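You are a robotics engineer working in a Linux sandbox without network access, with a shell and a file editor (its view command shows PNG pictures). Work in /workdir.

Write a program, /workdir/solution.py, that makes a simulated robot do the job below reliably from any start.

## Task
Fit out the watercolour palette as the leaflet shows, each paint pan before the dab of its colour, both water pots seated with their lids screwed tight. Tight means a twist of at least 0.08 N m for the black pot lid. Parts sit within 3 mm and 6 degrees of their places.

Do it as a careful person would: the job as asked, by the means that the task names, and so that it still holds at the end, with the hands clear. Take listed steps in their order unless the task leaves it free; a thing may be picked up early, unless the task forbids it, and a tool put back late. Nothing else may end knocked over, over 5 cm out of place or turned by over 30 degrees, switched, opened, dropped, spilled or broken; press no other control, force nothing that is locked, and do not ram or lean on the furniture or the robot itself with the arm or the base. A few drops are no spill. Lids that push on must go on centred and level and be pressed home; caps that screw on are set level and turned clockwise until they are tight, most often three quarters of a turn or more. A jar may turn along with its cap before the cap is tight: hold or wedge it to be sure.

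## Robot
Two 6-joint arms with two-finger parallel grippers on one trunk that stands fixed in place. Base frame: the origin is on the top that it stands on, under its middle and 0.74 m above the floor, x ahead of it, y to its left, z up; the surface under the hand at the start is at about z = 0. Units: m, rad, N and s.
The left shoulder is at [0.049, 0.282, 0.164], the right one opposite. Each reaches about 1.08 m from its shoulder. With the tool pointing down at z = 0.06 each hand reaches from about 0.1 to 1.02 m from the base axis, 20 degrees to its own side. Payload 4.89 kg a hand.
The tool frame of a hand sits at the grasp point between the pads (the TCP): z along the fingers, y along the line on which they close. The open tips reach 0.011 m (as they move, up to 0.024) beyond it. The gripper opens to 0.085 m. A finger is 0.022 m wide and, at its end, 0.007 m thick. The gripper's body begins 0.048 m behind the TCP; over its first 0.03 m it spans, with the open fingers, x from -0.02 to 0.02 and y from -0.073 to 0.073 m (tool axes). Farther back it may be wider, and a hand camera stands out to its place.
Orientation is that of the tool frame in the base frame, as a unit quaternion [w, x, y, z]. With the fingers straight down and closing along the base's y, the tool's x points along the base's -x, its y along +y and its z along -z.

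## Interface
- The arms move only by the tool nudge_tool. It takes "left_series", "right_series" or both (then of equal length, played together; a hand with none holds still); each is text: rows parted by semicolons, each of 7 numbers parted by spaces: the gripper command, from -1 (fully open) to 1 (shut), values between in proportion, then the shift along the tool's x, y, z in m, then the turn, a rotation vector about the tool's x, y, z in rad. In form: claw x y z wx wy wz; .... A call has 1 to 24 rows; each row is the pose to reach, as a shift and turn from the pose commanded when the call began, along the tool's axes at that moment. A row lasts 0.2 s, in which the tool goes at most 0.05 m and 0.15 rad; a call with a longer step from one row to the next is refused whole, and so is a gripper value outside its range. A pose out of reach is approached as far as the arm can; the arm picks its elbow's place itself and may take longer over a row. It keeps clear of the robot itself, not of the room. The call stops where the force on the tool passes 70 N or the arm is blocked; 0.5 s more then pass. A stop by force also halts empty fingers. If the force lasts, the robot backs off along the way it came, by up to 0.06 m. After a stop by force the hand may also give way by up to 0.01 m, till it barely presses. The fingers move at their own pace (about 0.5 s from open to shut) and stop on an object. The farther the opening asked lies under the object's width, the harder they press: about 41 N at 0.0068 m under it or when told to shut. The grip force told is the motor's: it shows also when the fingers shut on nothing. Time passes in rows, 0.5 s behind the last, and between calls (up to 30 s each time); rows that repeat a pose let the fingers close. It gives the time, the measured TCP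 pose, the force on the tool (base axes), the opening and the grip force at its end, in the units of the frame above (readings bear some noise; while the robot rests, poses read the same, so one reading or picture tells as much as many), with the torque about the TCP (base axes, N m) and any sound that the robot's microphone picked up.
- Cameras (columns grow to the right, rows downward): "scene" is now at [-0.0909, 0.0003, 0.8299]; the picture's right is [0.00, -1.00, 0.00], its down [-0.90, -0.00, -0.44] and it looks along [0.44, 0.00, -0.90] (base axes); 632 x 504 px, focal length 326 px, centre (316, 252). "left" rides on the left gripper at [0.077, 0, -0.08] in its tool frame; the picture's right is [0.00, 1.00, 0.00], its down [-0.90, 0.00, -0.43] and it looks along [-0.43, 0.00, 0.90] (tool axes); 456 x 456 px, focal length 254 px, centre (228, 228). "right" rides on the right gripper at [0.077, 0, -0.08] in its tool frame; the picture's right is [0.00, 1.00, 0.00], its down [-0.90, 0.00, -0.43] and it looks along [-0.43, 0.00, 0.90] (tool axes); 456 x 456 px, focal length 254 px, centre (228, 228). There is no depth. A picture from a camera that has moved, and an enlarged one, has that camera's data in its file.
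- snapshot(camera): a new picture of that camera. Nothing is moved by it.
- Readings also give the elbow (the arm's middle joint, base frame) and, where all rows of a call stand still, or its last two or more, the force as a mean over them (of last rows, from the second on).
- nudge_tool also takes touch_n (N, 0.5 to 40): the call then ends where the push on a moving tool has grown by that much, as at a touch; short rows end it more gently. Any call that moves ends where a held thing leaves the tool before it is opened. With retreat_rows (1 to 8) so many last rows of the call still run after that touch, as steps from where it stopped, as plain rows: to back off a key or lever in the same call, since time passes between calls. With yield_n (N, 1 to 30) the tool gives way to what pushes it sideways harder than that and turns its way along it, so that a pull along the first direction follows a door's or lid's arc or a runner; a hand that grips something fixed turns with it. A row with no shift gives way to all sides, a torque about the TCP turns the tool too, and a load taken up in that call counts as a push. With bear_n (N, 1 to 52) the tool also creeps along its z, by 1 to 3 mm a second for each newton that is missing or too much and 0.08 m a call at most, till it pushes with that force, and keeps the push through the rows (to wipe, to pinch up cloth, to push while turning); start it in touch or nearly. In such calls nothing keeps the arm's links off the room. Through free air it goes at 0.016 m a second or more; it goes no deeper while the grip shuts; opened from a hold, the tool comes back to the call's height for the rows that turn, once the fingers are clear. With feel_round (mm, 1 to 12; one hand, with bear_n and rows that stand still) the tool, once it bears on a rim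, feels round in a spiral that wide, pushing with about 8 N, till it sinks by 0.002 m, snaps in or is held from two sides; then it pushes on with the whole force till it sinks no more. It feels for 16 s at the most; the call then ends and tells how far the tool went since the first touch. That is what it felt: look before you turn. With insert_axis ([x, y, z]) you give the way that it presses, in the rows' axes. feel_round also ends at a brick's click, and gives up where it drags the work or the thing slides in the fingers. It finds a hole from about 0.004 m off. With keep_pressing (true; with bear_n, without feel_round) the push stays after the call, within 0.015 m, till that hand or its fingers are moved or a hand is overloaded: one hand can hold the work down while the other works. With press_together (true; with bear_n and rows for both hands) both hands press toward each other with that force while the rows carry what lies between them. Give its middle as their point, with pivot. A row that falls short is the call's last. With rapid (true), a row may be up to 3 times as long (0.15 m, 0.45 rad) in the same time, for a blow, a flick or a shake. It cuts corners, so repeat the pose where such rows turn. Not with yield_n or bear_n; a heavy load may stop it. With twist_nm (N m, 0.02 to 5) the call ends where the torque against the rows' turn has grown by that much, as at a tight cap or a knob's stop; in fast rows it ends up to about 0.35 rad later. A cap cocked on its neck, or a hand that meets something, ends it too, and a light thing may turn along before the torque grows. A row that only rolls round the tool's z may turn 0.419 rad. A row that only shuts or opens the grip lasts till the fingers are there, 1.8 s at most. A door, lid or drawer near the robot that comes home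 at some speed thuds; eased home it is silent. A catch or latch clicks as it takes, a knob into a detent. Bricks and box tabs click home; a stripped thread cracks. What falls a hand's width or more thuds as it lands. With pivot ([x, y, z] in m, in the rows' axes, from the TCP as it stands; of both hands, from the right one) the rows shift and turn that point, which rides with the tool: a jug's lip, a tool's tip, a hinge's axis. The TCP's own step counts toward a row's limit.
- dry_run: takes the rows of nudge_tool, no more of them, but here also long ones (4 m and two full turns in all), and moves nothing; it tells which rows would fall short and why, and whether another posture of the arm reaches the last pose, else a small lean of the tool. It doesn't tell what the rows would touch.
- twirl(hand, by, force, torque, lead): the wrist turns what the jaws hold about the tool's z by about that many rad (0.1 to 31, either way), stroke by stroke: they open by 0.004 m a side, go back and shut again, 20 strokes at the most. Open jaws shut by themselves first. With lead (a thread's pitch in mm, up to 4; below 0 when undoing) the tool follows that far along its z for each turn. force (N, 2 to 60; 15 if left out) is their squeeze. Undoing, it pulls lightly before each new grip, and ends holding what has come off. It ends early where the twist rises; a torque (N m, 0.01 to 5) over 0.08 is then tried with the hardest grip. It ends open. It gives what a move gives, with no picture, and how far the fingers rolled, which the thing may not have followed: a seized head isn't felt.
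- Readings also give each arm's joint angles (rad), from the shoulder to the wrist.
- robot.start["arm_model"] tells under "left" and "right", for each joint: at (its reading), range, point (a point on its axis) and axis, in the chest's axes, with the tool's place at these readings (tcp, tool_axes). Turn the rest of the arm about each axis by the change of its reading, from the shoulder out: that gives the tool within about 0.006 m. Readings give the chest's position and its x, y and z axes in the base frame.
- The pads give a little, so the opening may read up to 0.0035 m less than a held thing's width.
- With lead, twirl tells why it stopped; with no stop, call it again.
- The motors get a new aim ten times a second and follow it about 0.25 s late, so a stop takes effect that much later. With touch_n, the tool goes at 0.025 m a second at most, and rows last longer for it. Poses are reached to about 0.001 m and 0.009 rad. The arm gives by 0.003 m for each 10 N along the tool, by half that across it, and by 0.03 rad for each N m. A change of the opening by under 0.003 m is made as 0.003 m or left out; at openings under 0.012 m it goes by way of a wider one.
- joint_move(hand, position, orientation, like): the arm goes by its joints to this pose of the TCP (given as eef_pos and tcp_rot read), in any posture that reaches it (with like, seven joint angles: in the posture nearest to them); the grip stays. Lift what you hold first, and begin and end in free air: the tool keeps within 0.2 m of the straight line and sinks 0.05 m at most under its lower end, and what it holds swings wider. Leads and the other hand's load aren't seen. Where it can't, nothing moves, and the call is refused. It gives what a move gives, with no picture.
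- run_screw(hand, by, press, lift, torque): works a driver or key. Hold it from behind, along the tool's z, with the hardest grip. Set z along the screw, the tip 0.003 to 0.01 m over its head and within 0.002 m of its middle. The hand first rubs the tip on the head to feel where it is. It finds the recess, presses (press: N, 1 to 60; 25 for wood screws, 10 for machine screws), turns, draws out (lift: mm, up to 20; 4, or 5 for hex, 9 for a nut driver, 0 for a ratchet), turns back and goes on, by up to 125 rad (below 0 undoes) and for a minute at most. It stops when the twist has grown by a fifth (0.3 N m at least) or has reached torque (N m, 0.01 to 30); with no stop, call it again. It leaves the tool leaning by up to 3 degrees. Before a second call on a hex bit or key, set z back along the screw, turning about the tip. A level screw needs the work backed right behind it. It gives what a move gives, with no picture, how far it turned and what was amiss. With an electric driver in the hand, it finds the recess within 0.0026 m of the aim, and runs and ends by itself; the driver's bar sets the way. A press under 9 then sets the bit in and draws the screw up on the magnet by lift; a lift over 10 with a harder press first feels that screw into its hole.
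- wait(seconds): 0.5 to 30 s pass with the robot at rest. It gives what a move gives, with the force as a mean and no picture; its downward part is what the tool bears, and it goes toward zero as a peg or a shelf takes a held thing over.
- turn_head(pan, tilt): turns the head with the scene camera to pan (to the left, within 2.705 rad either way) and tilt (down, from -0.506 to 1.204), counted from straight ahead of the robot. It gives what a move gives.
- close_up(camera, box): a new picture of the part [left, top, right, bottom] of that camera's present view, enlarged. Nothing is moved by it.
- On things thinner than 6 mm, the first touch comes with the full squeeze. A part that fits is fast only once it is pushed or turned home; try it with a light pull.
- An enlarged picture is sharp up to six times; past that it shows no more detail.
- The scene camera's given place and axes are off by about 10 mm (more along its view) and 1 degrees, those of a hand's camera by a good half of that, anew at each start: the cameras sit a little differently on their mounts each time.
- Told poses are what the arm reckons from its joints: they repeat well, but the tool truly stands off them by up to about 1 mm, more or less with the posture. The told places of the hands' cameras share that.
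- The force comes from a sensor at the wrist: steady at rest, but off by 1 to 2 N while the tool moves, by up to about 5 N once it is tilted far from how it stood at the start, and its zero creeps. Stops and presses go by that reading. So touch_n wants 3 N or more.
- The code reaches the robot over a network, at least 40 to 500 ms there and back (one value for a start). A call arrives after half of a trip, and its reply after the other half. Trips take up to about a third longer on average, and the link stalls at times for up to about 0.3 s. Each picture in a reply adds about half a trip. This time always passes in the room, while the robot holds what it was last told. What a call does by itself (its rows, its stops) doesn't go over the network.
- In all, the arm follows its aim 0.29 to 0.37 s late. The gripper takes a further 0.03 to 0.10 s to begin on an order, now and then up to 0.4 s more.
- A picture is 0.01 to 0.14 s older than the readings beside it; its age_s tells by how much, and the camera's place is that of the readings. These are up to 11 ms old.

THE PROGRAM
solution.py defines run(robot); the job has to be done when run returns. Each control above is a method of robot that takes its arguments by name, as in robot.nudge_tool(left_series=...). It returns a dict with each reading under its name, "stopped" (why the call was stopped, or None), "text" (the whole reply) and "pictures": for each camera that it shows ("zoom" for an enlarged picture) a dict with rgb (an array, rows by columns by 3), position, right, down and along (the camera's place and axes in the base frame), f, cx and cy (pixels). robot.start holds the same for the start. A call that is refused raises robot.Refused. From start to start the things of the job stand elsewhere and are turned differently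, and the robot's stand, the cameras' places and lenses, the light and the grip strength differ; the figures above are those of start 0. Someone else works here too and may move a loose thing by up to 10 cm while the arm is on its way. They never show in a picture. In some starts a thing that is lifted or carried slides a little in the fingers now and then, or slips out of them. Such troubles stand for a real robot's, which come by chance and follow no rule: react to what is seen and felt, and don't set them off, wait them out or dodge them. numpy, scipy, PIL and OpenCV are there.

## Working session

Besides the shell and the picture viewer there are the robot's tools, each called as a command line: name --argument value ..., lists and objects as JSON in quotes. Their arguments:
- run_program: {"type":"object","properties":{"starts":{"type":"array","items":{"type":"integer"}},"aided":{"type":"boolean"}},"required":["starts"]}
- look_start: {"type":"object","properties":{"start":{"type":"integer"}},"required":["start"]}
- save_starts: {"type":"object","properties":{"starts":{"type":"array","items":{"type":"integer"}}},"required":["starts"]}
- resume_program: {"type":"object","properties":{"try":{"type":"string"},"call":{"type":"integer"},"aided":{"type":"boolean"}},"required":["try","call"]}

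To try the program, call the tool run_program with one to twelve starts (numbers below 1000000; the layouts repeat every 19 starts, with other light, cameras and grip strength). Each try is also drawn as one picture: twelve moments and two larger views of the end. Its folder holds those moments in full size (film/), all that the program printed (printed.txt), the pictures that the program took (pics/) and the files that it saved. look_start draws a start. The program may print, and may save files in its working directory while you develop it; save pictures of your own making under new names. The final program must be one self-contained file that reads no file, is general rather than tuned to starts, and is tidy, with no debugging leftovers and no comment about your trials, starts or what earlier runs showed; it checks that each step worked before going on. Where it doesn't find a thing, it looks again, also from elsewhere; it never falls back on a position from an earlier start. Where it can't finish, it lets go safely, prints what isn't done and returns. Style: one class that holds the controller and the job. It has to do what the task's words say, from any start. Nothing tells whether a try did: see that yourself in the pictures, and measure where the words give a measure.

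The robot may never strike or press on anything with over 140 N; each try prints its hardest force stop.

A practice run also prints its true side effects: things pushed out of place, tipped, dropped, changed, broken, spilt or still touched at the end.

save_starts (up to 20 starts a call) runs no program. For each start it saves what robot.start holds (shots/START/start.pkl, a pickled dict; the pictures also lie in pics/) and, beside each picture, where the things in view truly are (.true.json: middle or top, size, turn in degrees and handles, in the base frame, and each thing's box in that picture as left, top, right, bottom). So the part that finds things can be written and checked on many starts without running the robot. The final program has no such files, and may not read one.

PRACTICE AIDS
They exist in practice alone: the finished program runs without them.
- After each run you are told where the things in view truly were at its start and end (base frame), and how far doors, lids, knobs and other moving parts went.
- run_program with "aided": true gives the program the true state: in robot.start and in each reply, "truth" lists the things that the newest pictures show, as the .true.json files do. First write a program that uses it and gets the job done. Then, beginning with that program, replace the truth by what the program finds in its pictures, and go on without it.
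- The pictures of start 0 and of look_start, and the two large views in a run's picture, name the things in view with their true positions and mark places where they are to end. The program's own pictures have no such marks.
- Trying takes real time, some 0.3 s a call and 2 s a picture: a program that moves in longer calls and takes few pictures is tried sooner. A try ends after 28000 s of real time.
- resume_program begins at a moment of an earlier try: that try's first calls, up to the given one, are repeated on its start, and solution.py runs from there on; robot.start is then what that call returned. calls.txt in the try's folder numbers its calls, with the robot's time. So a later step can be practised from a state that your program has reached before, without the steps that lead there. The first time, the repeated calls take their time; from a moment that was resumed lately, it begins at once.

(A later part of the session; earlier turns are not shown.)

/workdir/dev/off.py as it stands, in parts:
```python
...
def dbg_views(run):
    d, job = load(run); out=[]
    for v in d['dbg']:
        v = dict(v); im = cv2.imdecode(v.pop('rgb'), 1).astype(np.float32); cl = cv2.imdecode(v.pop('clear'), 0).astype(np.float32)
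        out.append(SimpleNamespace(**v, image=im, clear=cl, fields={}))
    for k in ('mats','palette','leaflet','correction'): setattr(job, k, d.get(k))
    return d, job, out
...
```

```bash
cd /workdir; cat src/60_handle.py src/70_job.py
```

```text
    # ----------------------------------------------------------------- handling

    @staticmethod
    def straight(start, end, step):
        """Rows along a short straight way."""
        turning = turn_vector(end[:3, :3] @ start[:3, :3].T)
        count = int(max(np.linalg.norm((end - start)[:3, 3]) / step, np.linalg.norm(turning) / 0.12)) + 1
        shares = np.arange(1, count + 1) / count
        return [frame(start[:3, 3] + share * (end - start)[:3, 3], turn(share * turning) @ start[:3, :3]) for share in shares]

    @staticmethod
    def upward(tool):
        """The steepest way up that keeps between the fingers what is between them."""
        return unit(Z - tool[:3, 1] * tool[2, 1])

    def rise(self, hand):
        start = self.aim[hand]
        clear = shifted(start, 0.012 * self.upward(start))
        self.play(hand, self.straight(start, clear, 0.007) + self.straight(clear, shifted(start, HOVER * self.upward(start)), 0.018))

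    def descend(self, hand, goal, up):
        """Goes over a pose and down to it, or to a touch. Returns how far short of the pose it ended."""
        above = shifted(goal, max((self.aim[hand] - goal)[:3, 3] @ up, 0) * up)
        self.play(hand, self.straight(self.aim[hand], above, 0.02) + self.straight(above, goal, 0.005), touch_n=5)
        return (self.measured(hand) - goal)[:3, 3] @ up

    def set_fingers(self, hand, opening):
        self.play(hand, [self.aim[hand]] * 2, max(opening, 0))

    def holds(self, hand, width):
        return width - 0.004 < self.reading[f"{hand}_gripper_width"] < width + 0.002

    def close_view(self, hand, kind, pose, margin):
        """An enlarged picture of a part and a margin around it."""
        return self.photo(hand, carry(pose, grid([-1, 1], [-1, 1], [-1, 1]) * (SIZE[kind] / 2 + margin)))

    def look_again(self, hand, part):
        """Checks from close by that a part is about where it was, and notes where exactly."""
        self.settle(hand)
        kind, reach = part.kind, 0.012
        views, model = [self.hide_fingers(self.close_view(hand, kind, part.pose, reach))], self.showing(kind, part.pose)
        yaws = [0] if kind in ("lid", "dish") and part.pose[2, 2] > 0.99 else span(0.3, 0.1)
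        guesses = [frame(part.pose[:3, 3], turn(yaw * Z) @ part.pose[:3, :3]) for yaw in yaws]
        guesses = self.search(model[::2], guesses, grid(span(reach, 0.0015), span(reach, 0.0015), [0]), views, 0.001)
        in_pocket = kind in POCKETED and self.over_palette(part.pose[:3, 3])
        leeway = [0.005, 0.005, 0.002, 0.15, 0.15, 0.2] if in_pocket else [0.005, 0.005, 0.0005, 0.015, 0.015, 0.2]
        poses = [self.fit(model, pose, views, (0.002, 0.002, 0.0015, 0.001, 0.0006), leeway) for pose in [part.pose] + guesses[:2]]
        best = max((self.judged(kind, pose, views) for pose in poses), key=lambda sighting: sighting.evidence)
        if best.agreement < (0.85 if in_pocket and kind == "pan" else 0.6) or best.evidence < 0.08:
            return False
        if kind == "pan" and best.pose[2, 2] > 0.7 and not part.tints + best.tints:
            return False
        part.pose = self.aligned(kind, best.pose, part.pose)
        part.tints += best.tints
        return True

    def pick(self, part, move, slot):
        """Takes a part for a slot as planned. Returns whether the hand holds it; if not, what is known of it is brought up to date."""
        hand, planned, known = move.hand, part.pose @ move.grip, bool(part.tints)
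        if not self.go(hand, shifted(planned, HOVER * self.upward(planned)), move.width + GRIP_PLAY):
            self.failures.append((hand, planned))
            return False
        if not self.look_again(hand, part) and part.doubts < 2:
            part.doubts += 1
            self.survey_about(part)
            return False
        tool = part.pose @ move.grip
        if np.any(np.greater(gap(tool, planned), (0.004, 0.1))) or bool(part.tints) != known or self.part_for(slot) is not part:
            return False
        if not self.in_reach(hand, [tool], move.width + GRIP_PLAY):
            self.failures.append((hand, tool))
            return False
        if self.descend(hand, tool, self.upward(tool)) < 0.003:
            self.set_fingers(hand, move.width - SQUEEZE)
            if self.holds(hand, move.width):
                self.load = SimpleNamespace(hand=hand, part=part, grip=move.grip, width=move.width, setbacks=0)
                self.rise(hand)
                return self.still_held()
            self.set_fingers(hand, move.width + GRIP_PLAY)
        self.rise(hand)
        self.failures.append((hand, tool))
        self.phantoms.append(part.pose)
        self.forget(part)
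        self.survey_about(part)
        return False

    def still_held(self):
        """Whether the hand still holds its load. If it has slipped out, looks where it went."""
        load = self.load
        if self.holds(load.hand, load.width):
            return True
        self.settle(load.hand)
        if self.reading[f"{load.hand}_gripper_width"] > max(load.width - SQUEEZE, 0) + 0.003:
            self.let_go()
        else:
            load.part.pose, self.load = self.aim[load.hand] @ inverse(load.grip), None
            self.forget(load.part)
            self.survey_about(load.part)
        return False

    def look_in_hand(self):
        """Measures how the held part sits between the fingers. Returns whether it could.

        One view tells little about distance, so a slide along the fingers is believed sooner than one across them.
        """
        load, kind = self.load, self.load.part.kind
        view = self.close_view(load.hand, kind, self.aim[load.hand] @ inverse(load.grip), 0.01)
        view.opening = load.width + 0.004
        views, model, axes = [self.hide_fingers(view)], self.models[kind], view.tool[:3, :3]
        expected = view.tool @ inverse(load.grip)
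        pitched = [frame(expected[:3, 3], turn(pitch * axes[:, 1]) @ expected[:3, :3]) for pitch in span(0.48, 0.06)]
        poses, scores = [], []
        for sideways, handicap in ((0, 0), (0.01, 0.12)):
            shifts = grid(span(sideways, 0.001), [0], span(0.01, 0.001)) @ axes.T
            leeway = [0.0001 + 0.3 * sideways, 0.001, 0.002, 0.015, 0.08, 0.015]
            for guess in [expected] + self.search(model[::2], pitched, shifts, views, 0.0007)[:2]:
                poses.append(self.fit(model, guess, views, (0.0015, 0.001, 0.0006, 0.0004), leeway, axes))
                scores.append(self.agreement(model, poses[-1], views, 0.0004) - handicap + 0.04 * (guess is expected))
        if max(scores) < 0.4:
            return False
        load.grip = inverse(self.aligned(kind, poses[np.argmax(scores)], expected)) @ view.tool
        return True

    def look_at_palette(self, hand):
        """Measures the palette's pose from where the hand stands. Returns whether it was about where it was thought."""
        view, parts = self.hide_fingers(self.photo(hand)), self.parts
        if self.load:
            parts = self.others(self.load.part) + [SimpleNamespace(kind=self.load.part.kind, pose=view.tool @ inverse(self.load.grip))]
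        return self.follow_palette(hand, self.without([view], parts))

    def push_down(self, hand, **options):
        self.play(hand, [self.aim[hand]] * 5, bear_n=SEATING_PUSH, insert_axis=(-self.aim[hand][2, :3]).tolist(), **options)
        self.settle(hand)

    def press_in(self, hand, tool, rim):
        """Lowers the load to where it bears, and feels for its pocket if that is on the rim. Returns whether it got down to the pose."""
        if self.descend(hand, shifted(tool, 0.013 * Z), Z) > 0.003:
            return False
        self.settle(hand)
        self.descend(hand, shifted(tool, -0.003 * Z), Z)
        if rim:
            self.push_down(hand)
            if (self.measured(hand) - tool)[2, 3] > rim:
                self.push_down(hand, feel_round=3)
        return (self.measured(hand) - tool)[2, 3] < max(rim or 0, 0.0025)

    def release(self):
        """Opens the fingers and takes the hand up. Returns the pose that the part was let go in."""
        hand, pose = self.load.hand, self.measured(self.load.hand) @ inverse(self.load.grip)
        self.load = None
        self.set_fingers(hand, self.reading[f"{hand}_gripper_width"] + GRIP_PLAY)
        self.rise(hand)
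        return pose

    def put(self, move):
        """Brings the load to the goal of a move and checks how it sits. After a setback it is still held."""
        load, part, palette = self.load, self.load.part, self.palette
        hand, bottom = load.hand, carry(move.goal, self.outline(part.kind))[:, 2].min()
        there = self.go(hand, shifted(move.goal @ load.grip, max(TALLEST_PART + 0.008 - bottom, 0.022) * Z))
        if not self.still_held():
            return
        load.setbacks += 1
        if not there:
            self.failures.append((hand, move.goal @ load.grip))
            return
        self.settle(hand)
        before = load.grip
        self.look_in_hand()
        if move.slot and not self.look_at_palette(hand):
            return
        if np.any(np.greater(gap(load.grip, before), (0.005, 0.12))) and load.setbacks < 3:
            return
        goal = self.palette @ inverse(palette) @ move.goal if move.slot else move.goal
        seated = self.press_in(hand, goal @ load.grip, move.slot and RIM_HEIGHT.get(part.kind))
        if not self.still_held():
            return
        if move.slot and not seated:
            self.rise(hand)
            return
        goal = shifted(goal, (self.release() - goal)[:3, 3] * (1, 1, 0))
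        part.pose, part.doubts = goal if move.slot else self.come_to_rest(part.kind, goal), 0
        if not self.look_again(hand, part):
            self.forget(part)
            self.survey_about(part)
        elif move.slot:
            self.look_at_palette(hand)

    def let_go(self):
        """Sets the load down gently, at a free spot if the hand can get there."""
        hand, part = self.load.hand, self.load.part
        for spot in self.free_spots(part, self.aim[hand][:3, 3]):
            if self.go(hand, frame(spot + 0.11 * Z, self.aim[hand][:3, :3])):
                break
        self.descend(hand, shifted(self.aim[hand], -self.aim[hand][2, 3] * Z), Z)
        part.pose = self.release()
        self.forget(part)
        self.survey_about(part)

    # ----------------------------------------------------------------- the lids

    def plan_stroke(self, lid, slot):
        """A hand and the tool pose from which it can best turn a lid through one stroke, or None."""
        around, width = self.surroundings(self.others(lid, slot.base.part)), SIZE["lid"][0]
        position = np.r_[lid.pose[:2, 3], self.landing_of(slot)[2, 3] - GRIP_DEPTHS["lid"][0] + self.tip_length(width)]
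        angles = np.arange(0, STROKE + LAST_STEP * LAST_STEPS + 0.2, 0.2)
        for hand in sorted(SIDE, key=self.parked.get):
            starts = [frame(position, turn(yaw * Z) @ DOWN) for yaw in np.radians(range(0, 360, 20))]
            strokes = [np.array([self.rolled(start, angle) for angle in angles]) for start in starts]
            costs = [self.hardship(hand, stroke, width, around).sum() for stroke in strokes]
            for best in np.argsort(costs)[:6]:
                if np.isfinite(costs[best]) and self.go(hand, shifted(starts[best], HOVER * Z), width + GRIP_PLAY):
                    if self.in_reach(hand, strokes[best], width):
                        return hand, starts[best]
        return None

    @staticmethod
    def rolled(tool, angle):
        return tool @ frame(NONE, turn(angle * Z))

    def tighten(self, hand, zero):
        """Turns on in small steps while the twist rises. Returns whether it rose far enough."""
        for step in range(LAST_STEPS):
            self.play(hand, [self.rolled(self.aim[hand], LAST_STEP)] * 2)
            twist = self.reading[f"{hand}_ft_torque"][2] - zero
            if twist > TIGHT_TWIST:
                return True
            if step > 2 and twist < 0.035:
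                break
        return False

    def screw(self, lid, slot):
        """Screws down a lid that rests on its pot. Returns whether it is down and tight; if not, it is left loose."""
        found = self.plan_stroke(lid, slot)
        if not found:
            return False
        (hand, start), width = found, SIZE["lid"][0]
        self.settle(hand)
        first, tight = start[2, 3], False
        for _ in range(int(1.6 * THREAD_TRAVEL / THREAD_PITCH * 2 * np.pi / STROKE) + 1):
            if self.descend(hand, start, Z) > 0.003:
                break
            zero = self.reading[f"{hand}_ft_torque"][2]
            self.set_fingers(hand, width - SQUEEZE)
            if not self.holds(hand, width):
                break
            level = self.measured(hand)[2, 3]
            rows = [self.rolled(self.aim[hand], angle) for angle in np.arange(1, STROKE / STROKE_ROW + 1) * STROKE_ROW]
            stopped = self.play(hand, rows, bear_n=4, twist_nm=0.05)
            self.aim[hand] = self.measured(hand)
            if stopped or self.reading[f"{hand}_ft_torque"][2] - zero > 0.05:
                tight = self.tighten(hand, zero)
            start = shifted(start, (self.measured(hand)[2, 3] - level) * Z)
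            if tight:
                break
            self.set_fingers(hand, width + GRIP_PLAY)
            self.play(hand, self.straight(self.measured(hand), shifted(start, 0.001 * Z), 0.01))
            self.settle(hand)
        done = tight and first - start[2, 3] > THREAD_TRAVEL - 0.002
        if not done and (tight or first - start[2, 3] > 0.001):
            self.unscrew(hand)
        self.set_fingers(hand, width + GRIP_PLAY)
        self.rise(hand)
        return done

    def unscrew(self, hand):
        turns = THREAD_TRAVEL / THREAD_PITCH + 0.2
        self.reading.update(self.robot.twirl(hand=hand, by=-2 * np.pi * turns, force=20, lead=-1000 * THREAD_PITCH))
        self.aim[hand] = self.measured(hand)

    # ------------------------------------------------------------------ the job

    @staticmethod
    def mismatch(part, slot):
        """How unlike a pan's paint and a dab are. Hue counts more than brightness, which sheen changes."""
        if not part.tints:
            return 1
        paint, dab = (tint / max(tint.max(), 1) for tint in (np.median(part.tints, axis=0), slot.tint))
        return np.sum((paint - dab - 0.67 * np.mean(paint - dab)) ** 2)

    def part_for(self, slot):
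        """The loose part that belongs in a slot, or first of all a pan whose paint has yet to be seen."""
        loose = [part for part in self.parts if part.kind == slot.kind and part.colour == slot.colour and not self.slot_of(part)]
        if slot.kind != "pan" or not loose:
            return min(loose, key=lambda part: gap(part.pose, self.place_of(slot))[0], default=None)
        unseen = [part for part in loose if not part.tints]
        if unseen and slot.tries < MOST_TRIES - 4:
            return unseen[0]
        empty = [other for other in self.slots if other.kind == "pan" and not other.part]
        costs = [[self.mismatch(part, other) for part in loose] for other in empty]
        return next((loose[column] for row, column in zip(*linear_sum_assignment(costs)) if empty[row] is slot), None)

    def advance(self, slot):
        """Takes the next step toward filling a slot."""
        if slot.kind in self.missing():
            self.search_table(slot.kind)
        part = self.load.part if self.load else self.part_for(slot)
        if part is None:
            slot.tries = MOST_TRIES
            return
        if not self.load and self.near(part.kind, part.pose, self.landing_of(slot), 1.5 if part.kind == "lid" else 1):
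            if not slot.loose or self.screw(part, slot):
                part.pose = self.aligned(part.kind, self.place_of(slot), part.pose)
                slot.part, slot.loose, self.failures = part, False, []
                return
        move = self.plan(part, slot)
        if move and (self.load or self.pick(part, move, slot)):
            self.put(move)
        elif not move and self.load:
            self.let_go()
        elif not move:
            self.failures = []
            self.survey_about(part)

    def next_slot(self):
        """The first slot in the leaflet's order that is still to be filled."""
        return next((slot for slot in self.slots
                     if not slot.part and slot.tries < MOST_TRIES and (not slot.base or slot.base.part)), None)

    def work(self):
        if not any(self.find_furnishings(pan, tilt) for pan, tilt in ((0, 1.1), (0.15, 1.0), (-0.15, 1.2))):
            self.slots = []
            return
        self.survey_mat("right", ("pot", "lid", "dish", "brush"))
        self.survey_mat("left", ("pan",))
        while self.next_slot():
            while slot := self.next_slot():
                slot.tries += 1
                self.advance(slot)
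                if self.load and slot.tries >= MOST_TRIES:
                    self.let_go()
            self.survey(self.palette[:3, 3], 0.18)

    def finish(self):
        """Takes the hands clear and tells how far the job got."""
        if self.load:
            self.let_go()
        if not self.slots:
            print("Not done: the palette was not found.")
            return
        for hand in SIDE:
            if not self.parked[hand] and not self.park(hand):
                self.rise(hand)
        undone = [slot.name for slot in self.slots if not slot.part]
        print(f"Not done: {', '.join(undone)}." if undone else "The palette is fitted out.")


def run(robot):
    job = PaletteJob(robot)
    try:
        job.work()
    except robot.Refused as refusal:
        print(f"The robot refused a call: {refusal}")
    job.finish()
```

```bash
cd /workdir; cat dev/build.sh dev/ed.py dev/x2.py dev/rec.py; cat dev/off.py; ls runs | tail -20; ls dev
```

```text
#!/bin/bash
cd /workdir
if [ "$1" = final ]; then cat src/*.py > solution.py; else cat src/*.py dev/rec.py dev/x2.py $2 > solution.py; fi
python -c "import py_compile; py_compile.compile('solution.py', doraise=True)" && wc -l solution.py
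def sub(path, old, new, count=1):
    path = '/workdir/src/' + path
    s = open(path).read()
    assert old in s, (path, old)
    open(path, 'w').write(s.replace(old, new, count))


# ---- dev instrumentation
import functools as _ft, traceback as _tb
np.set_printoptions(suppress=True, precision=2, linewidth=220)
_S = SimpleNamespace(views=[], sup=[], depth=0, cpu=_time.process_time())
def _log(job, text):
    print(f"{job.reading['t']:5.0f} #{len(job.robot.log)} {' ' * _S.depth}{text}", file=_S.file, flush=True)
def _keep(job, tag, items):
    for view in _S.views:
        im = np.clip(view.image, 0, 255).astype(np.uint8)
        job.robot.views.append(dict(tag=tag, call=view.call, items=items, rgb=cv2.imencode('.png', im)[1], clear=cv2.imencode('.png', view.clear.astype(np.uint8))[1],
                                    **{k: v for k, v in vars(view).items() if k not in ('image', 'fields', 'clear', 'call')}))
    _S.views = []
def _wrap(name):
    def deco(f):
        orig = getattr(PaletteJob, name)
        setattr(PaletteJob, name, lambda self, *a, **k: f(self, _ft.partial(orig, self), *a, **k))
    return deco
def _d(a, b, axes=np.eye(3)):
    return f"d{(a - b)[:3, 3] @ axes * 1000} r{np.degrees(turn_vector(a[:3, :3] @ b[:3, :3].T) @ axes).round(1)}"
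def _p(part):
    return f"{part.kind}@{(part.pose[:3, 3] * 1000).round().astype(int)} tilt {np.degrees(angle_between(part.pose[:3, 2], Z)):.0f}"
@_wrap('photo')
def _(job, f, *a, **k):
    v = f(*a, **k); v.call = len(job.robot.log); _S.views.append(v); return v
@_wrap('support')
def _(job, f, *a, **k):
    s = f(*a, **k); _S.sup.append((s.sum() / max(len(s), 25), len(s))); return s
@_wrap('find_palette')
def _(job, f, v):
    r = f(v); _log(job, f"find_palette {r[1]:.2f}"); return r
@_wrap('calibrate')
def _(job, f, hand):
    r = f(hand); _log(job, f"calibrate {hand} {len(r)}"); _keep(job, 'cal', [('palette', job.palette)]); return r
@_wrap('take_stock')
def _(job, f, views, middle, radius, kinds):
    before = list(job.parts); t = _time.process_time(); f(views, middle, radius, kinds)
    new = [p for p in job.parts if all(p is not q for q in before)]; gone = [q for q in before if all(p is not q for p in job.parts)]
    _log(job, f"STOCK {middle} r{radius:.2f} views {len(views)} cpu {_time.process_time() - t:.0f} gone {[_p(p) for p in gone]} new {len(new)} " +
         str([f'{_p(p)} ag {p.agreement:.2f} ev {p.evidence:.2f}' for p in new if len(new) < 5 or p.agreement < 0.8 or p.pose[2, 2] < 0.97]) + f" missing {job.missing()}")
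    _keep(job, 'stock', [(p.kind, p.pose) for p in job.parts])
@_wrap('confirm')
def _(job, f, part, views):
    _S.sup = []; p0 = part.pose; slot = job.slot_of(part); f(part, views)
    if _S.sup and (_S.sup[-1][0] < 0.75 or gap(p0, part.pose)[0] > 0.002): _log(job, f"confirm {_p(part)} {slot and slot.name} ag {_S.sup[-1][0]:.2f} n {_S.sup[-1][1]} {_d(part.pose, p0)}")
@_wrap('plan')
def _(job, f, part, slot):
    t = _time.process_time(); m = f(part, slot)
    lean = lambda T: np.degrees(angle_between(-T[:3, 2], Z))
    _log(job, f"PLAN {slot.name} try {slot.tries} {_p(part)} " + (f"{m.hand} cost {m.cost:.2f} w {m.width} lean {lean(part.pose @ m.grip):.0f}/{lean(m.goal @ m.grip):.0f} " + ('' if m.slot else f'STAGE {m.goal[:3, 3]} tilt {np.degrees(angle_between(m.goal[:3, 2], Z)):.0f}') if m else 'NONE') + (f" cpu {_time.process_time() - t:.1f}" if _time.process_time() - t > 1 else ''))
    return m
@_wrap('look_again')
def _(job, f, hand, part):
    _S.sup = []; p0 = part.pose; r = f(hand, part)
    _log(job, f"  again {'' if r else 'FAILED '}ag {max(s[0] for s in _S.sup):.2f} {_d(part.pose, p0)}"); _keep(job, 'again', [(part.kind, part.pose)]); return r
@_wrap('look_in_hand')
def _(job, f):
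    _S.sup = []; g0 = job.load.grip; r = f()
    _log(job, f"  held {'' if r else 'FAILED '}ag {np.array([s[0] for s in _S.sup])} {_d(inverse(job.load.grip), inverse(g0))}")
    _keep(job, 'held', [(job.load.part.kind, _S.views[-1].tool @ inverse(job.load.grip))]); return r
@_wrap('follow_palette')
def _(job, f, hand, views):
    _S.sup = []; p0 = job.palette; r = f(hand, views)
    _log(job, f"  palette {'' if r else 'FAILED '}ag {np.array([q[0] for q in _S.sup[1:3]])} n {_S.sup[0][1]} {_d(job.palette, p0)}")
    if len(views) == 1: _keep(job, 'palette', [('pockets', job.palette)])
    return r
@_wrap('press_in')
def _(job, f, hand, tool, *a):
    f0 = np.array(job.reading[hand + '_force']); n = len(job.robot.log); r = f(hand, tool, *a)
    _log(job, f"  press {'' if r else 'FAILED '}{_d(job.measured(hand), tool)} F {np.array(job.reading[hand + '_force']) - f0} calls {len(job.robot.log) - n}"); return r
@_wrap('play')
def _(job, f, hand, poses, opening=None, **k):
    p0 = job.measured(hand); t0 = job.reading['t']; r = f(hand, poses, opening, **k)
    if 'insert_axis' in k: _log(job, f"  {'FEEL' if 'feel_round' in k else 'push'} {job.reading['t'] - t0:.1f}s {_d(job.measured(hand), p0)} " + str([l for l in job.reading['text'].split(chr(10)) if 'first touch' in l]))
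    if r and 'as much as was asked' not in r and 'it sank' not in r and 'torque grew' not in r: _log(job, f"  STOP {r[:150]}")
    extra = [l for l in job.reading['text'].split('\n') if 'sound' in l or 'heard' in l]
    if extra: _log(job, f"  SOUND {extra}")
    return r
@_wrap('go')
def _(job, f, hand, goal, *a):
    r = f(hand, goal, *a)
    if not r: _log(job, f"  go FAILED {hand} {goal[:3, 3]} {goal[:3, 2]}")
    return r
@_wrap('pick')
def _(job, f, *a):
    r = f(*a)
    if not r: _log(job, f"  pick FAILED")
    return r
@_wrap('holds')
def _(job, f, hand, width):
    r = f(hand, width)
    if not r: _log(job, f"  holds FAILED {width} {job.reading[hand + '_gripper_width']} at {job.measured(hand)[:3, 3] * 1000}")
    return r
@_wrap('tighten')
def _(job, f, hand, zero):
    n = len(job.robot.log); r = f(hand, zero)
    _log(job, f"  tighten {r} zero {zero} {[q[hand + '_ft_torque'][2] for _, _, q in job.robot.log[n - 1:]]}"); return r
@_wrap('screw')
def _(job, f, lid, slot):
    n = len(job.robot.log); r = f(lid, slot)
    _log(job, f"  screw {'' if r else 'FAILED '}" + str([(round(q['right_eef_pos'][2] * 1000, 1), q['right_force'], q['right_ft_torque'][2]) for _, kw, q in job.robot.log[n:] if 'bear_n' in kw])); return r

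def run(robot):
    rec = _Rec(robot); job = PaletteJob(rec); _S.file = open('log.txt', 'w')
    try:
        job.work()
        job.finish()
    except Exception:
        print(_tb.format_exc())
    finally:
        print('cpu', round(_time.process_time() - _S.cpu), 'tries', [s.tries for s in job.slots])
        rec.save(mats=job.mats, palette=job.palette, leaflet=job.leaflet, correction=job.correction, slots=job.slots, parts=job.parts, cradles=job.cradles)


# ---- dev recorder
import pickle as _pickle, time as _time
class _Rec:
    def __init__(s, robot):
        s._r = robot; s.start = robot.start; s.Refused = robot.Refused; s.log = []; s.views = []
    def __getattr__(s, name):
        def call(**kw):
            t0 = _time.time()
            try:
                r = getattr(s._r, name)(**kw)
            except s.Refused as e:
                s.log.append((name, kw, 'REFUSED ' + str(e))); print('DBG refused', name, e); raise
            q = dict(r)
            if 'pictures' in q: q['pictures'] = {k: {a: b for a, b in v.items() if a != 'rgb'} for k, v in q['pictures'].items()}
            s.log.append((name, kw, q))
            return r
        return call
    def save(s, **extra):
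        _pickle.dump(dict(start=s.start, log=s.log, dbg=s.views, **extra), open('rec.pkl', 'wb'))
"""offline helpers: build the class from src, load recorded runs"""
import glob, json, pickle, os, sys, time
import numpy as np, cv2
from PIL import Image
np.set_printoptions(suppress=True, precision=4, linewidth=200)
_src = ''.join(open(f).read() for f in sorted(glob.glob('/workdir/src/*.py')))
open('/tmp/sol_off.py','w').write(_src)
exec(compile(_src, '/tmp/sol_off.py', 'exec'), globals())
class Fake:
    class Refused(Exception): pass
    def __init__(s, start): s.start = start
def load(run):
    d = pickle.load(open(f'{run}/rec.pkl','rb'))
    job = PaletteJob(Fake(d['start']))
    return d, job
def pic(path):
    j = json.load(open(path.replace('.png','.json')))
    j['rgb'] = np.array(Image.open(path).convert('RGB'))
    return j
def draw(job, view, items, scale=1):
    im = np.clip(view.image,0,255).astype(np.uint8).copy()
    if scale != 1: im = cv2.resize(im, None, fx=scale, fy=scale, interpolation=cv2.INTER_CUBIC)
    for model, pose, col in items:
        e, px, al = job.edges_in_sight(view, posed(model, pose))
        for p in px: cv2.circle(im, tuple(((p+0.5)*scale-0.5).round().astype(int).tolist()), 1, col, -1)
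    return im
def show(im, path='/tmp/v.png'):
    Image.fromarray(im).save(path)
RUNS = {s: (glob.glob(f'/workdir/runs/010_start{s}') or glob.glob(f'/workdir/runs/009_start{s}') or glob.glob(f'/workdir/runs/008_start{s}'))[0] for s in range(19)}
def truth_of(d):
    out = []
    for r in [d['start']] + [r for _,_,r in d['log'] if isinstance(r, dict)]:
        for t in r.get('truth', []):
            if ('board' in t['name'] or 'leaflet' in t['name']): continue
            if not any(o['name']==t['name'] and np.linalg.norm(np.subtract(o['centre'], t['centre']))<0.01 for o in out): out.append(t)
    return out
def survey(s):
    d, job = load(RUNS[s])
    job.palette, job.mats, job.leaflet, job.correction = d['palette'], d['mats'], d['leaflet'], d['correction']
    views = {}
    for hand in SIDE:
        views[hand] = []
        for v in d['views'][hand]:
            v = dict(v); im = cv2.imdecode(v.pop('rgb'), 1).astype(np.float32)
            n = im.shape[0]//2
            def jj(a, b, ax):
                g = np.median((a.take(-3, ax)+1)/(b.take(2, ax)+1)); m=(1+g)/2
                return np.concatenate([a/m, b*g/m], ax).astype(np.float32)
            im = jj(jj(im[:n,:n], im[:n,n:], 1), jj(im[n:,:n], im[n:,n:], 1), 0)
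            view = SimpleNamespace(**v, image=im, fields={}, clear=np.ones(im.shape[:2], np.float32))
            views[hand].append(job.hide_fingers(view))
    return job, views, truth_of(d)
def dbg_views(run):
    d, job = load(run); out=[]
    for v in d['dbg']:
        v = dict(v); im = cv2.imdecode(v.pop('rgb'), 1).astype(np.float32); cl = cv2.imdecode(v.pop('clear'), 0).astype(np.float32)
        out.append(SimpleNamespace(**v, image=im, clear=cl, fields={}))
    for k in ('mats','palette','leaflet','correction'): setattr(job, k, d.get(k))
    return d, job, out
def sheet(ims, cols, size=456):
    ims=[cv2.resize(im,(size,size),interpolation=cv2.INTER_AREA) for im in ims]
    while len(ims)%cols: ims.append(ims[0]*0)
    show(np.vstack([np.hstack(ims[i:i+cols]) for i in range(0,len(ims),cols)]))
011_start4
012_start0
013_start0
014_start0
014_start1
014_start13
014_start15
014_start3
014_start5
015_start0
016_start13
016_start15
016_start3
016_start5
017_start1
017_start2
017_start4
017_start6
017_start7
017_start8
a1.py
a2.py
a3.py
a4.py
ba.py
base.py
build.sh
c1.py
c2.py
d1.py
dbg.py
e1.py
e2.py
e3.py
ed.py
h1.py
h2.py
h3.py
h4.py
h5.py
k1.py
l1.py
m1.py
m2.py
m3.py
mkwalls.py
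off.py
p1.py
p2.py
p3.py
q1.py
q2.py
q3.py
q4.py
rec.py
s1.py
s10.py
s2.py
s3.py
s4.py
s5.py
s6.py
s7.py
s8.py
s9.py
show.py
t1.py
v.py
vis0.py
w1.py
w2.py
x1.py
x2.py
x3.py
```

```bash
cd /workdir; export OMP_NUM_THREADS=1 OPENBLAS_NUM_THREADS=1; grep -n "mixing dish 2" -A12 runs/017_start7/log.txt | cut -c1-170 | head -120; grep -h "palette" runs/01[67]_start*/log.txt | grep -o " n [0-9]*" | awk '{print $2}' | sort -n | head -60 | tr '\n' ' '
```

```text
172:  905 #651 PLAN mixing dish 2 try 1 dish@[ 365 -461   16] tilt 18 right cost 0.91 w 0.05 lean 9/10 
173-  911 #655   again ag 0.84 d[0.03 0.57 0.35] r[ 0.5 -0.2 -0.1]
174-  924 #663   held ag [0.64 0.65 0.65 0.67 0.63 0.66] d[-0.02  0.15 -2.02] r[ 0.1  0.9 -0. ]
175-  924 #664   palette ag [] n 63 d[0. 0. 0.] r[0. 0. 0.]
176-  931 #668   push 1.8s d[-0.2  0.5 -0.7] r[ 0.1 -0.3 -0.1] []
177-  950 #670   FEEL 16.9s d[-3.9 -3.2 -3.5] r[0.4 0.5 4.4] ['the right tool went since the first touch: [-0.0041, -0.0031, -0.0032]']
178-  951 #671   press d[-4.25 -3.26  0.76] r[0.3 0.1 4.2] F [-6.9 -2.   9.2] calls 7
179-  956 #675   again ag 0.90 d[ 1.15  0.7  -0.27] r[-0.4  0.3  0. ]
180-  956 #676   palette ag [] n 58 d[0. 0. 0.] r[0. 0. 0.]
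181:  956 #676 PLAN mixing dish 2 try 2 dish@[ 394 -121   25] tilt 0 right cost 0.65 w 0.05 lean 0/0 
182-  960 #680   again ag 0.85 d[ 0.54 -0.01 -0.15] r[ 0.2 -0.1 -0. ]
183-  969 #688   held ag [0.52 0.62 0.62 0.68 0.64 0.38] d[0.02 0.52 0.72] r[-0.1 -0.3 -0. ]
184-  969 #689   palette ag [] n 61 d[0. 0. 0.] r[0. 0. 0.]
185-  977 #693   push 1.8s d[-0.1  0.1 -0.2] r[ 0.1 -0.2  0. ] []
186-  989 #695   FEEL 10.9s d[-3.9 -1.7 -4.9] r[-0.8  0.8  4.3] ['the right tool went since the first touch: [-0.004, -0.0019, -0.0047]']
187-  990 #696   press d[-3.42 -1.5  -0.71] r[-0.7  0.7  4.1] F [-0.6  0.   0.5] calls 7
188-  995 #700   again ag 0.84 d[-0.24 -0.31 -0.46] r[-0.2  0.2  0. ]
189-  995 #701   palette ag [] n 64 d[0. 0. 0.] r[0. 0. 0.]
190:  995 #701 PLAN mixing dish 2 try 3 dish@[ 394 -121   25] tilt 0 right cost 0.65 w 0.05 lean 0/0 
191-  998 #705   again ag 0.84 d[0.03 0.06 0.07] r[ 0.   0.1 -0. ]
192- 1008 #713   held ag [0.63 0.63 0.54 0.64 0.64 0.34] d[0.02 0.55 0.46] r[-0.  -0.3 -0. ]
193- 1008 #714   palette ag [] n 63 d[0. 0. 0.] r[0. 0. 0.]
194- 1016 #718   push 1.8s d[ 0.2  0.1 -0.5] r[0.3 0.1 0.1] []
195- 1028 #720   FEEL 11.2s d[-8.5 -2.1 -4.3] r[-1.3 -0.5  0.8] ['the right tool went since the first touch: [-0.0085, -0.002, -0.0045]']
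196- 1029 #721   press d[-7.92 -1.47 -1.15] r[-1.  -0.5  0.7] F [ 6.9 -4.1  0. ] calls 7
197- 1034 #725   again ag 0.85 d[ 0.58 -0.04 -0.34] r[-0.1  0.2  0. ]
198- 1034 #726   palette ag [] n 61 d[0. 0. 0.] r[0. 0. 0.]
199: 1034 #726 PLAN mixing dish 2 try 4 dish@[ 390 -120   25] tilt 0 right cost 0.65 w 0.05 lean 0/0 
200- 1038 #730   again ag 0.85 d[ 0.08 -0.02  0.03] r[-0.  0. -0.]
201- 1047 #738   held ag [0.63 0.63 0.53 0.65 0.65 0.31] d[0.02 0.52 0.09] r[-0.  -0.5 -0. ]
202- 1047 #739   palette ag [] n 61 d[0. 0. 0.] r[0. 0. 0.]
203- 1055 #743   push 1.8s d[ 0.3  0.3 -0.2] r[ 0.3 -0.2 -0. ] []
204- 1072 #745   FEEL 15.5s d[-4.6  2.3 -4.8] r[-0.9  1.1  1.1] ['the right tool went since the first touch: [-0.0045, 0.0022, -0.005]']
205- 1073 #746   press d[-3.78  2.99 -1.48] r[-0.5  1.3  1.4] F [ 3.  -0.4  1. ] calls 7
206- 1077 #750   again ag 0.83 d[-0.32 -0.56 -0.48] r[-0.2  0.2  0. ]
207- 1077 #751   palette ag [] n 71 d[0. 0. 0.] r[0. 0. 0.]
208: 1077 #751 PLAN mixing dish 2 try 5 dish@[ 393 -116   25] tilt 0 right cost 0.65 w 0.05 lean 0/0 
209- 1081 #755   again ag 0.84 d[0.04 0.31 0.13] r[ 0.1  0.1 -0. ]
210- 1090 #763   held ag [0.64 0.64 0.64 0.64 0.64 0.37] d[0.01 0.54 0.27] r[-0.  -0.1  0. ]
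211- 1090 #764   palette ag [] n 61 d[0. 0. 0.] r[0. 0. 0.]
212- 1099 #769   push 1.8s d[ 0.2  0.1 -0.2] r[-0.3 -0.3 -0.1] []
213- 1114 #771   FEEL 13.7s d[-4.9  0.9 -4. ] r[2.  0.7 1.5] ['the right tool went since the first touch: [-0.0048, 0.0008, -0.0043]']
214- 1115 #772   press d[-4.47  0.75 -0.07] r[1.7 0.5 1.7] F [-2.1 -2.9  1.4] calls 8
215- 1120 #776   again ag 0.85 d[-0.08 -0.4  -0.29] r[-0.3  0.2  0. ]
216- 1120 #777   palette ag [] n 71 d[0. 0. 0.] r[0. 0. 0.]
217: 1120 #777 PLAN mixing dish 2 try 6 dish@[ 393 -118   25] tilt 0 right cost 0.65 w 0.05 lean 0/0 
218- 1124 #781   again ag 0.85 d[ 0.33  0.06 -0.11] r[ 0.2  0.  -0. ]
219- 1133 #789   held ag [0.64 0.64 0.64 0.66 0.66 0.37] d[ 0.02  0.53 -0.19] r[ 0.  -0.5 -0. ]
220- 1133 #790   palette ag [] n 62 d[0. 0. 0.] r[0. 0. 0.]
221- 1141 #794   push 1.8s d[ 0.4  0.3 -0.5] r[-0.4 -0.2  0. ] []
222- 1147 #797   FEEL 3.7s d[-1.9  0.3 -0.2] r[-0.6 -0.3  0.3] ['the right tool went since the first touch: [-0.0017, 0.0004, -0.0004]']
223- 1148 #798   press d[-1.38  1.92  2.2 ] r[-0.8 -0.5  0.3] F [ 0.  -1.2  0.7] calls 8
224- 1152 #802   again ag 0.77 d[ 0.12 -0.18  2.46] r[ 1.1 -7.2 -0. ]
225- 1152 #803   palette ag [] n 69 d[0. 0. 0.] r[0. 0. 0.]
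226: 1152 #803 PLAN mixing dish 2 try 7 dish@[ 396 -117   27] tilt 7 right cost 0.66 w 0.05 lean 7/0 
227- 1156 #807   again ag 0.86 d[-0.33  0.14  0.26] r[-0.3  0.3 -0. ]
228- 1166 #815   held ag [0.67 0.67 0.67 0.68 0.68 0.67] d[0.02 0.43 0.05] r[-0.4 -1.4 -0. ]
229- 1166 #816   palette ag [] n 73 d[0. 0. 0.] r[0. 0. 0.]
230- 1173 #820   push 1.8s d[ 0.   0.2 -0.3] r[-0.2 -0.1  0. ] []
231- 1184 #822   FEEL 9.8s d[-3.9  2.3 -3.1] r[1.2 0.8 1.2] ['the right tool went since the first touch: [-0.0038, 0.0025, -0.0029]']
232- 1185 #823   press d[-3.11  2.36  1.06] r[0.8 0.8 1.2] F [-0.6  0.7  0.7] calls 7
233- 1190 #827   again ag 0.88 d[-1.11 -0.01 -0.31] r[-0.2  0.3  0. ]
234- 1190 #828   palette ag [0.4  0.73] n 87 d[-3.82  2.97  0.  ] r[ 0.   0.  -0.2]
235- 1204 #849   palette ag [0.94 0.94] n 1287 d[ 0.   -0.32  0.  ] r[0. 0. 0.]
236- 1204 #849 STOCK [ 0.3  -0.02  0.01] r0.18 views 3 cpu 1 gone [] new 0 [] missing {}
0 0 12 18 26 28 30 30 43 44 44 51 58 59 61 61 61 61 61 62 63 63 63 64 66 68 69 70 70 71 71 71 72 73 77 84 85 87 88 90 91 91 91 93 93 94 95 95 96 96 100 103 103 109 112 112 113 113 114 117 
```

```bash
cd /workdir; cat dev/v.py dev/h5.py
```

```text
# usage: v.py run cols size [call numbers or tags]
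exec(open('/workdir/dev/off.py').read())
d, job, vs = dbg_views(sys.argv[1]); sel=sys.argv[4:]
ims=[]
for v in vs:
    if not sel or str(v.call) in sel or v.tag in sel:
        im = draw(job, v, [(job.models[k][::2], p, (0,255,0)) for k,p in v.items or []])
        im[(v.clear<0.5)&((np.indices(v.clear.shape).sum(0)%8)==0)] = (255,0,255)
        cv2.putText(im, f'{v.call} {v.tag}', (5,20), 0, 0.7, (255,255,0), 2); ims.append(im)
sheet(ims, int(sys.argv[2]), int(sys.argv[3]))
__name__='x'; exec(open('/workdir/dev/h1.py').read())
import collections
E=collections.defaultdict(list)
for run in sys.argv[1:]:
    d,job,vs=dbg_views('runs/'+run); job.make_slots([]); pal=job.palette
    for v in vs:
        if v.tag=='palette': job.palette=v.items[0][1]
        if v.tag!='again': continue
        kind,pose=v.items[0]; t=true_near(d['log'][v.call-1][2],kind,pose[:3,3])
        if not job.over_palette(pose[:3,3]): continue
        slot=min((s for s in job.slots if s.kind==kind),key=lambda s:gap(job.place_of(s),pose)[0]); place=job.landing_of(slot)
        g=job.aligned(kind,place,pose); model=job.showing(kind,g); out=[]
        for lee in ([0.005,0.005,0.0005,0.015,0.015,0.2],[0.005,0.005,0.003,0.2,0.2,0.2]):
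            q=job.fit(model,g,[v],(0.002,0.002,0.0015,0.001,0.0006),lee)
            out.append((job.agreement(model,q,[v],0.0008),job.agreement(model,q,[v],0.0004),np.degrees(angle_between(q[:3,2],Z)),(q-place)[2,3]*1000,np.linalg.norm((q-place)[:2,3])*1000))
        row=np.r_[out[0],out[1]]; tt=t and (t.get('tilt'),t['centre'][2])
        good=t is None or (t.get('tilt',0) or 0)<2
        E[kind,good].append(row)
        if not good or row[7]>2.5 or row[0]<0.85: print(run,v.call,kind,tt,np.round(row,2).tolist())
np.set_printoptions(precision=2)
for k,e in E.items(): print(k,len(e),'\n  min',np.min(e,0),'\n  med',np.median(e,0),'\n  max',np.max(e,0))
```

```bash
cd /workdir; export OMP_NUM_THREADS=1 OPENBLAS_NUM_THREADS=1; python - <<'E'
exec(open('/workdir/dev/off.py').read())
d,job,vs=dbg_views('runs/017_start7')
for v in vs:
    if v.tag=='palette' and v.call in (664,676,714,828):
        r=d['log'][v.call-1][2]
        print(v.call,[ (t['name'],t.get('centre'),t.get('yaw',t.get('turn'))) for t in r['truth']][:30])
print(d['start']['truth'][0])
print([t['name'] for t in d['start']['truth']])
E
python dev/v.py runs/017_start7 3 456 664 676 714 739 803 828
```

```text
664 [('studio palette', [0.306, -0.025, 0.018], -13.0), ('yellow paint pan', [0.197, 0.074, 0.023], 168.0), ('orange paint pan', [0.228, 0.066, 0.023], 167.0), ('red paint pan', [0.261, 0.059, 0.023], -13.0), ('pink paint pan', [0.293, 0.052, 0.023], -13.0), ('purple paint pan', [0.325, 0.044, 0.023], -13.0), ('blue paint pan', [0.357, 0.038, 0.023], -13.0), ('teal paint pan', [0.184, 0.014, 0.023], -12.0), ('green paint pan', [0.216, 0.007, 0.023], 167.0), ('beige paint pan', [0.248, 0.0, 0.023], -13.0), ('brown paint pan', [0.28, -0.007, 0.023], -13.0), ('grey paint pan', [0.312, -0.014, 0.023], 167.0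), ('black paint pan', [0.345, -0.022, 0.023], 167.0), ('square water pot', [0.416, -0.045, 0.03], -13.0), ('white mixing dish', [0.334, -0.105, 0.024], -2.0), ('square water pot', [0.431, 0.023, 0.03], 166.0)]
676 [('studio palette', [0.304, -0.026, 0.018], -13.0), ('yellow paint pan', [0.196, 0.074, 0.023], 167.0), ('orange paint pan', [0.228, 0.066, 0.023], 167.0), ('red paint pan', [0.26, 0.058, 0.023], -13.0), ('pink paint pan', [0.293, 0.051, 0.023], -13.0), ('purple paint pan', [0.324, 0.043, 0.023], -13.0), ('blue paint pan', [0.357, 0.036, 0.023], -13.0), ('teal paint pan', [0.182, 0.015, 0.023], -13.0), ('green paint pan', [0.215, 0.008, 0.023], 167.0), ('beige paint pan', [0.247, 0.0, 0.023], -13.0), ('brown paint pan', [0.279, -0.008, 0.023], -13.0), ('grey paint pan', [0.311, -0.015, 0.023], 167.0), ('black paint pan', [0.343, -0.022, 0.023], 167.0), ('square water pot', [0.414, -0.047, 0.03], -13.0), ('white mixing dish', [0.331, -0.106, 0.024], -2.0), ('square water pot', [0.43, 0.021, 0.03], 167.0)]
714 [('studio palette', [0.304, -0.026, 0.018], -13.0), ('yellow paint pan', [0.196, 0.074, 0.023], 167.0), ('orange paint pan', [0.228, 0.066, 0.023], 167.0), ('red paint pan', [0.26, 0.058, 0.023], -13.0), ('pink paint pan', [0.292, 0.051, 0.023], -13.0), ('purple paint pan', [0.324, 0.043, 0.023], -13.0), ('blue paint pan', [0.357, 0.036, 0.023], -13.0), ('teal paint pan', [0.182, 0.015, 0.023], -14.0), ('green paint pan', [0.214, 0.008, 0.023], 167.0), ('beige paint pan', [0.246, 0.0, 0.023], -13.0), ('brown paint pan', [0.279, -0.008, 0.023], -13.0), ('grey paint pan', [0.311, -0.015, 0.023], 167.0), ('black paint pan', [0.343, -0.023, 0.023], 167.0), ('square water pot', [0.414, -0.048, 0.03], -13.0), ('white mixing dish', [0.331, -0.106, 0.024], -2.0),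 ('square water pot', [0.43, 0.021, 0.03], 167.0)]
828 [('studio palette', [0.302, -0.022, 0.018], -13.0), ('yellow paint pan', [0.193, 0.076, 0.023], 167.0), ('orange paint pan', [0.225, 0.069, 0.023], 167.0), ('red paint pan', [0.257, 0.062, 0.023], -13.0), ('pink paint pan', [0.29, 0.054, 0.023], -13.0), ('purple paint pan', [0.322, 0.047, 0.023], -13.0), ('blue paint pan', [0.354, 0.04, 0.023], -13.0), ('teal paint pan', [0.18, 0.018, 0.023], -13.0), ('green paint pan', [0.212, 0.01, 0.023], 167.0), ('beige paint pan', [0.244, 0.003, 0.023], -13.0), ('brown paint pan', [0.276, -0.004, 0.023], -13.0), ('grey paint pan', [0.309, -0.011, 0.023], 167.0), ('black paint pan', [0.341, -0.019, 0.023], 167.0), ('square water pot', [0.412, -0.043, 0.03], -13.0), ('white mixing dish', [0.33, -0.102, 0.024], -2.0), ('square water pot', [0.427, 0.026, 0.03], 167.0)]
{'name': 'studio palette', 'centre': [0.306, -0.025, 0.018], 'size': [0.296, 0.22, 0.036], 'yaw': -13.0, 'tilt': 0, 'foot_top_z': [0.0, 0.036]}
['studio palette', 'yellow paint pan', 'orange paint pan', 'red paint pan', 'pink paint pan', 'purple paint pan', 'blue paint pan', 'teal paint pan', 'green paint pan', 'beige paint pan', 'brown paint pan', 'grey paint pan', 'black paint pan', 'square water pot', 'white mixing dish', 'square water pot']
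```

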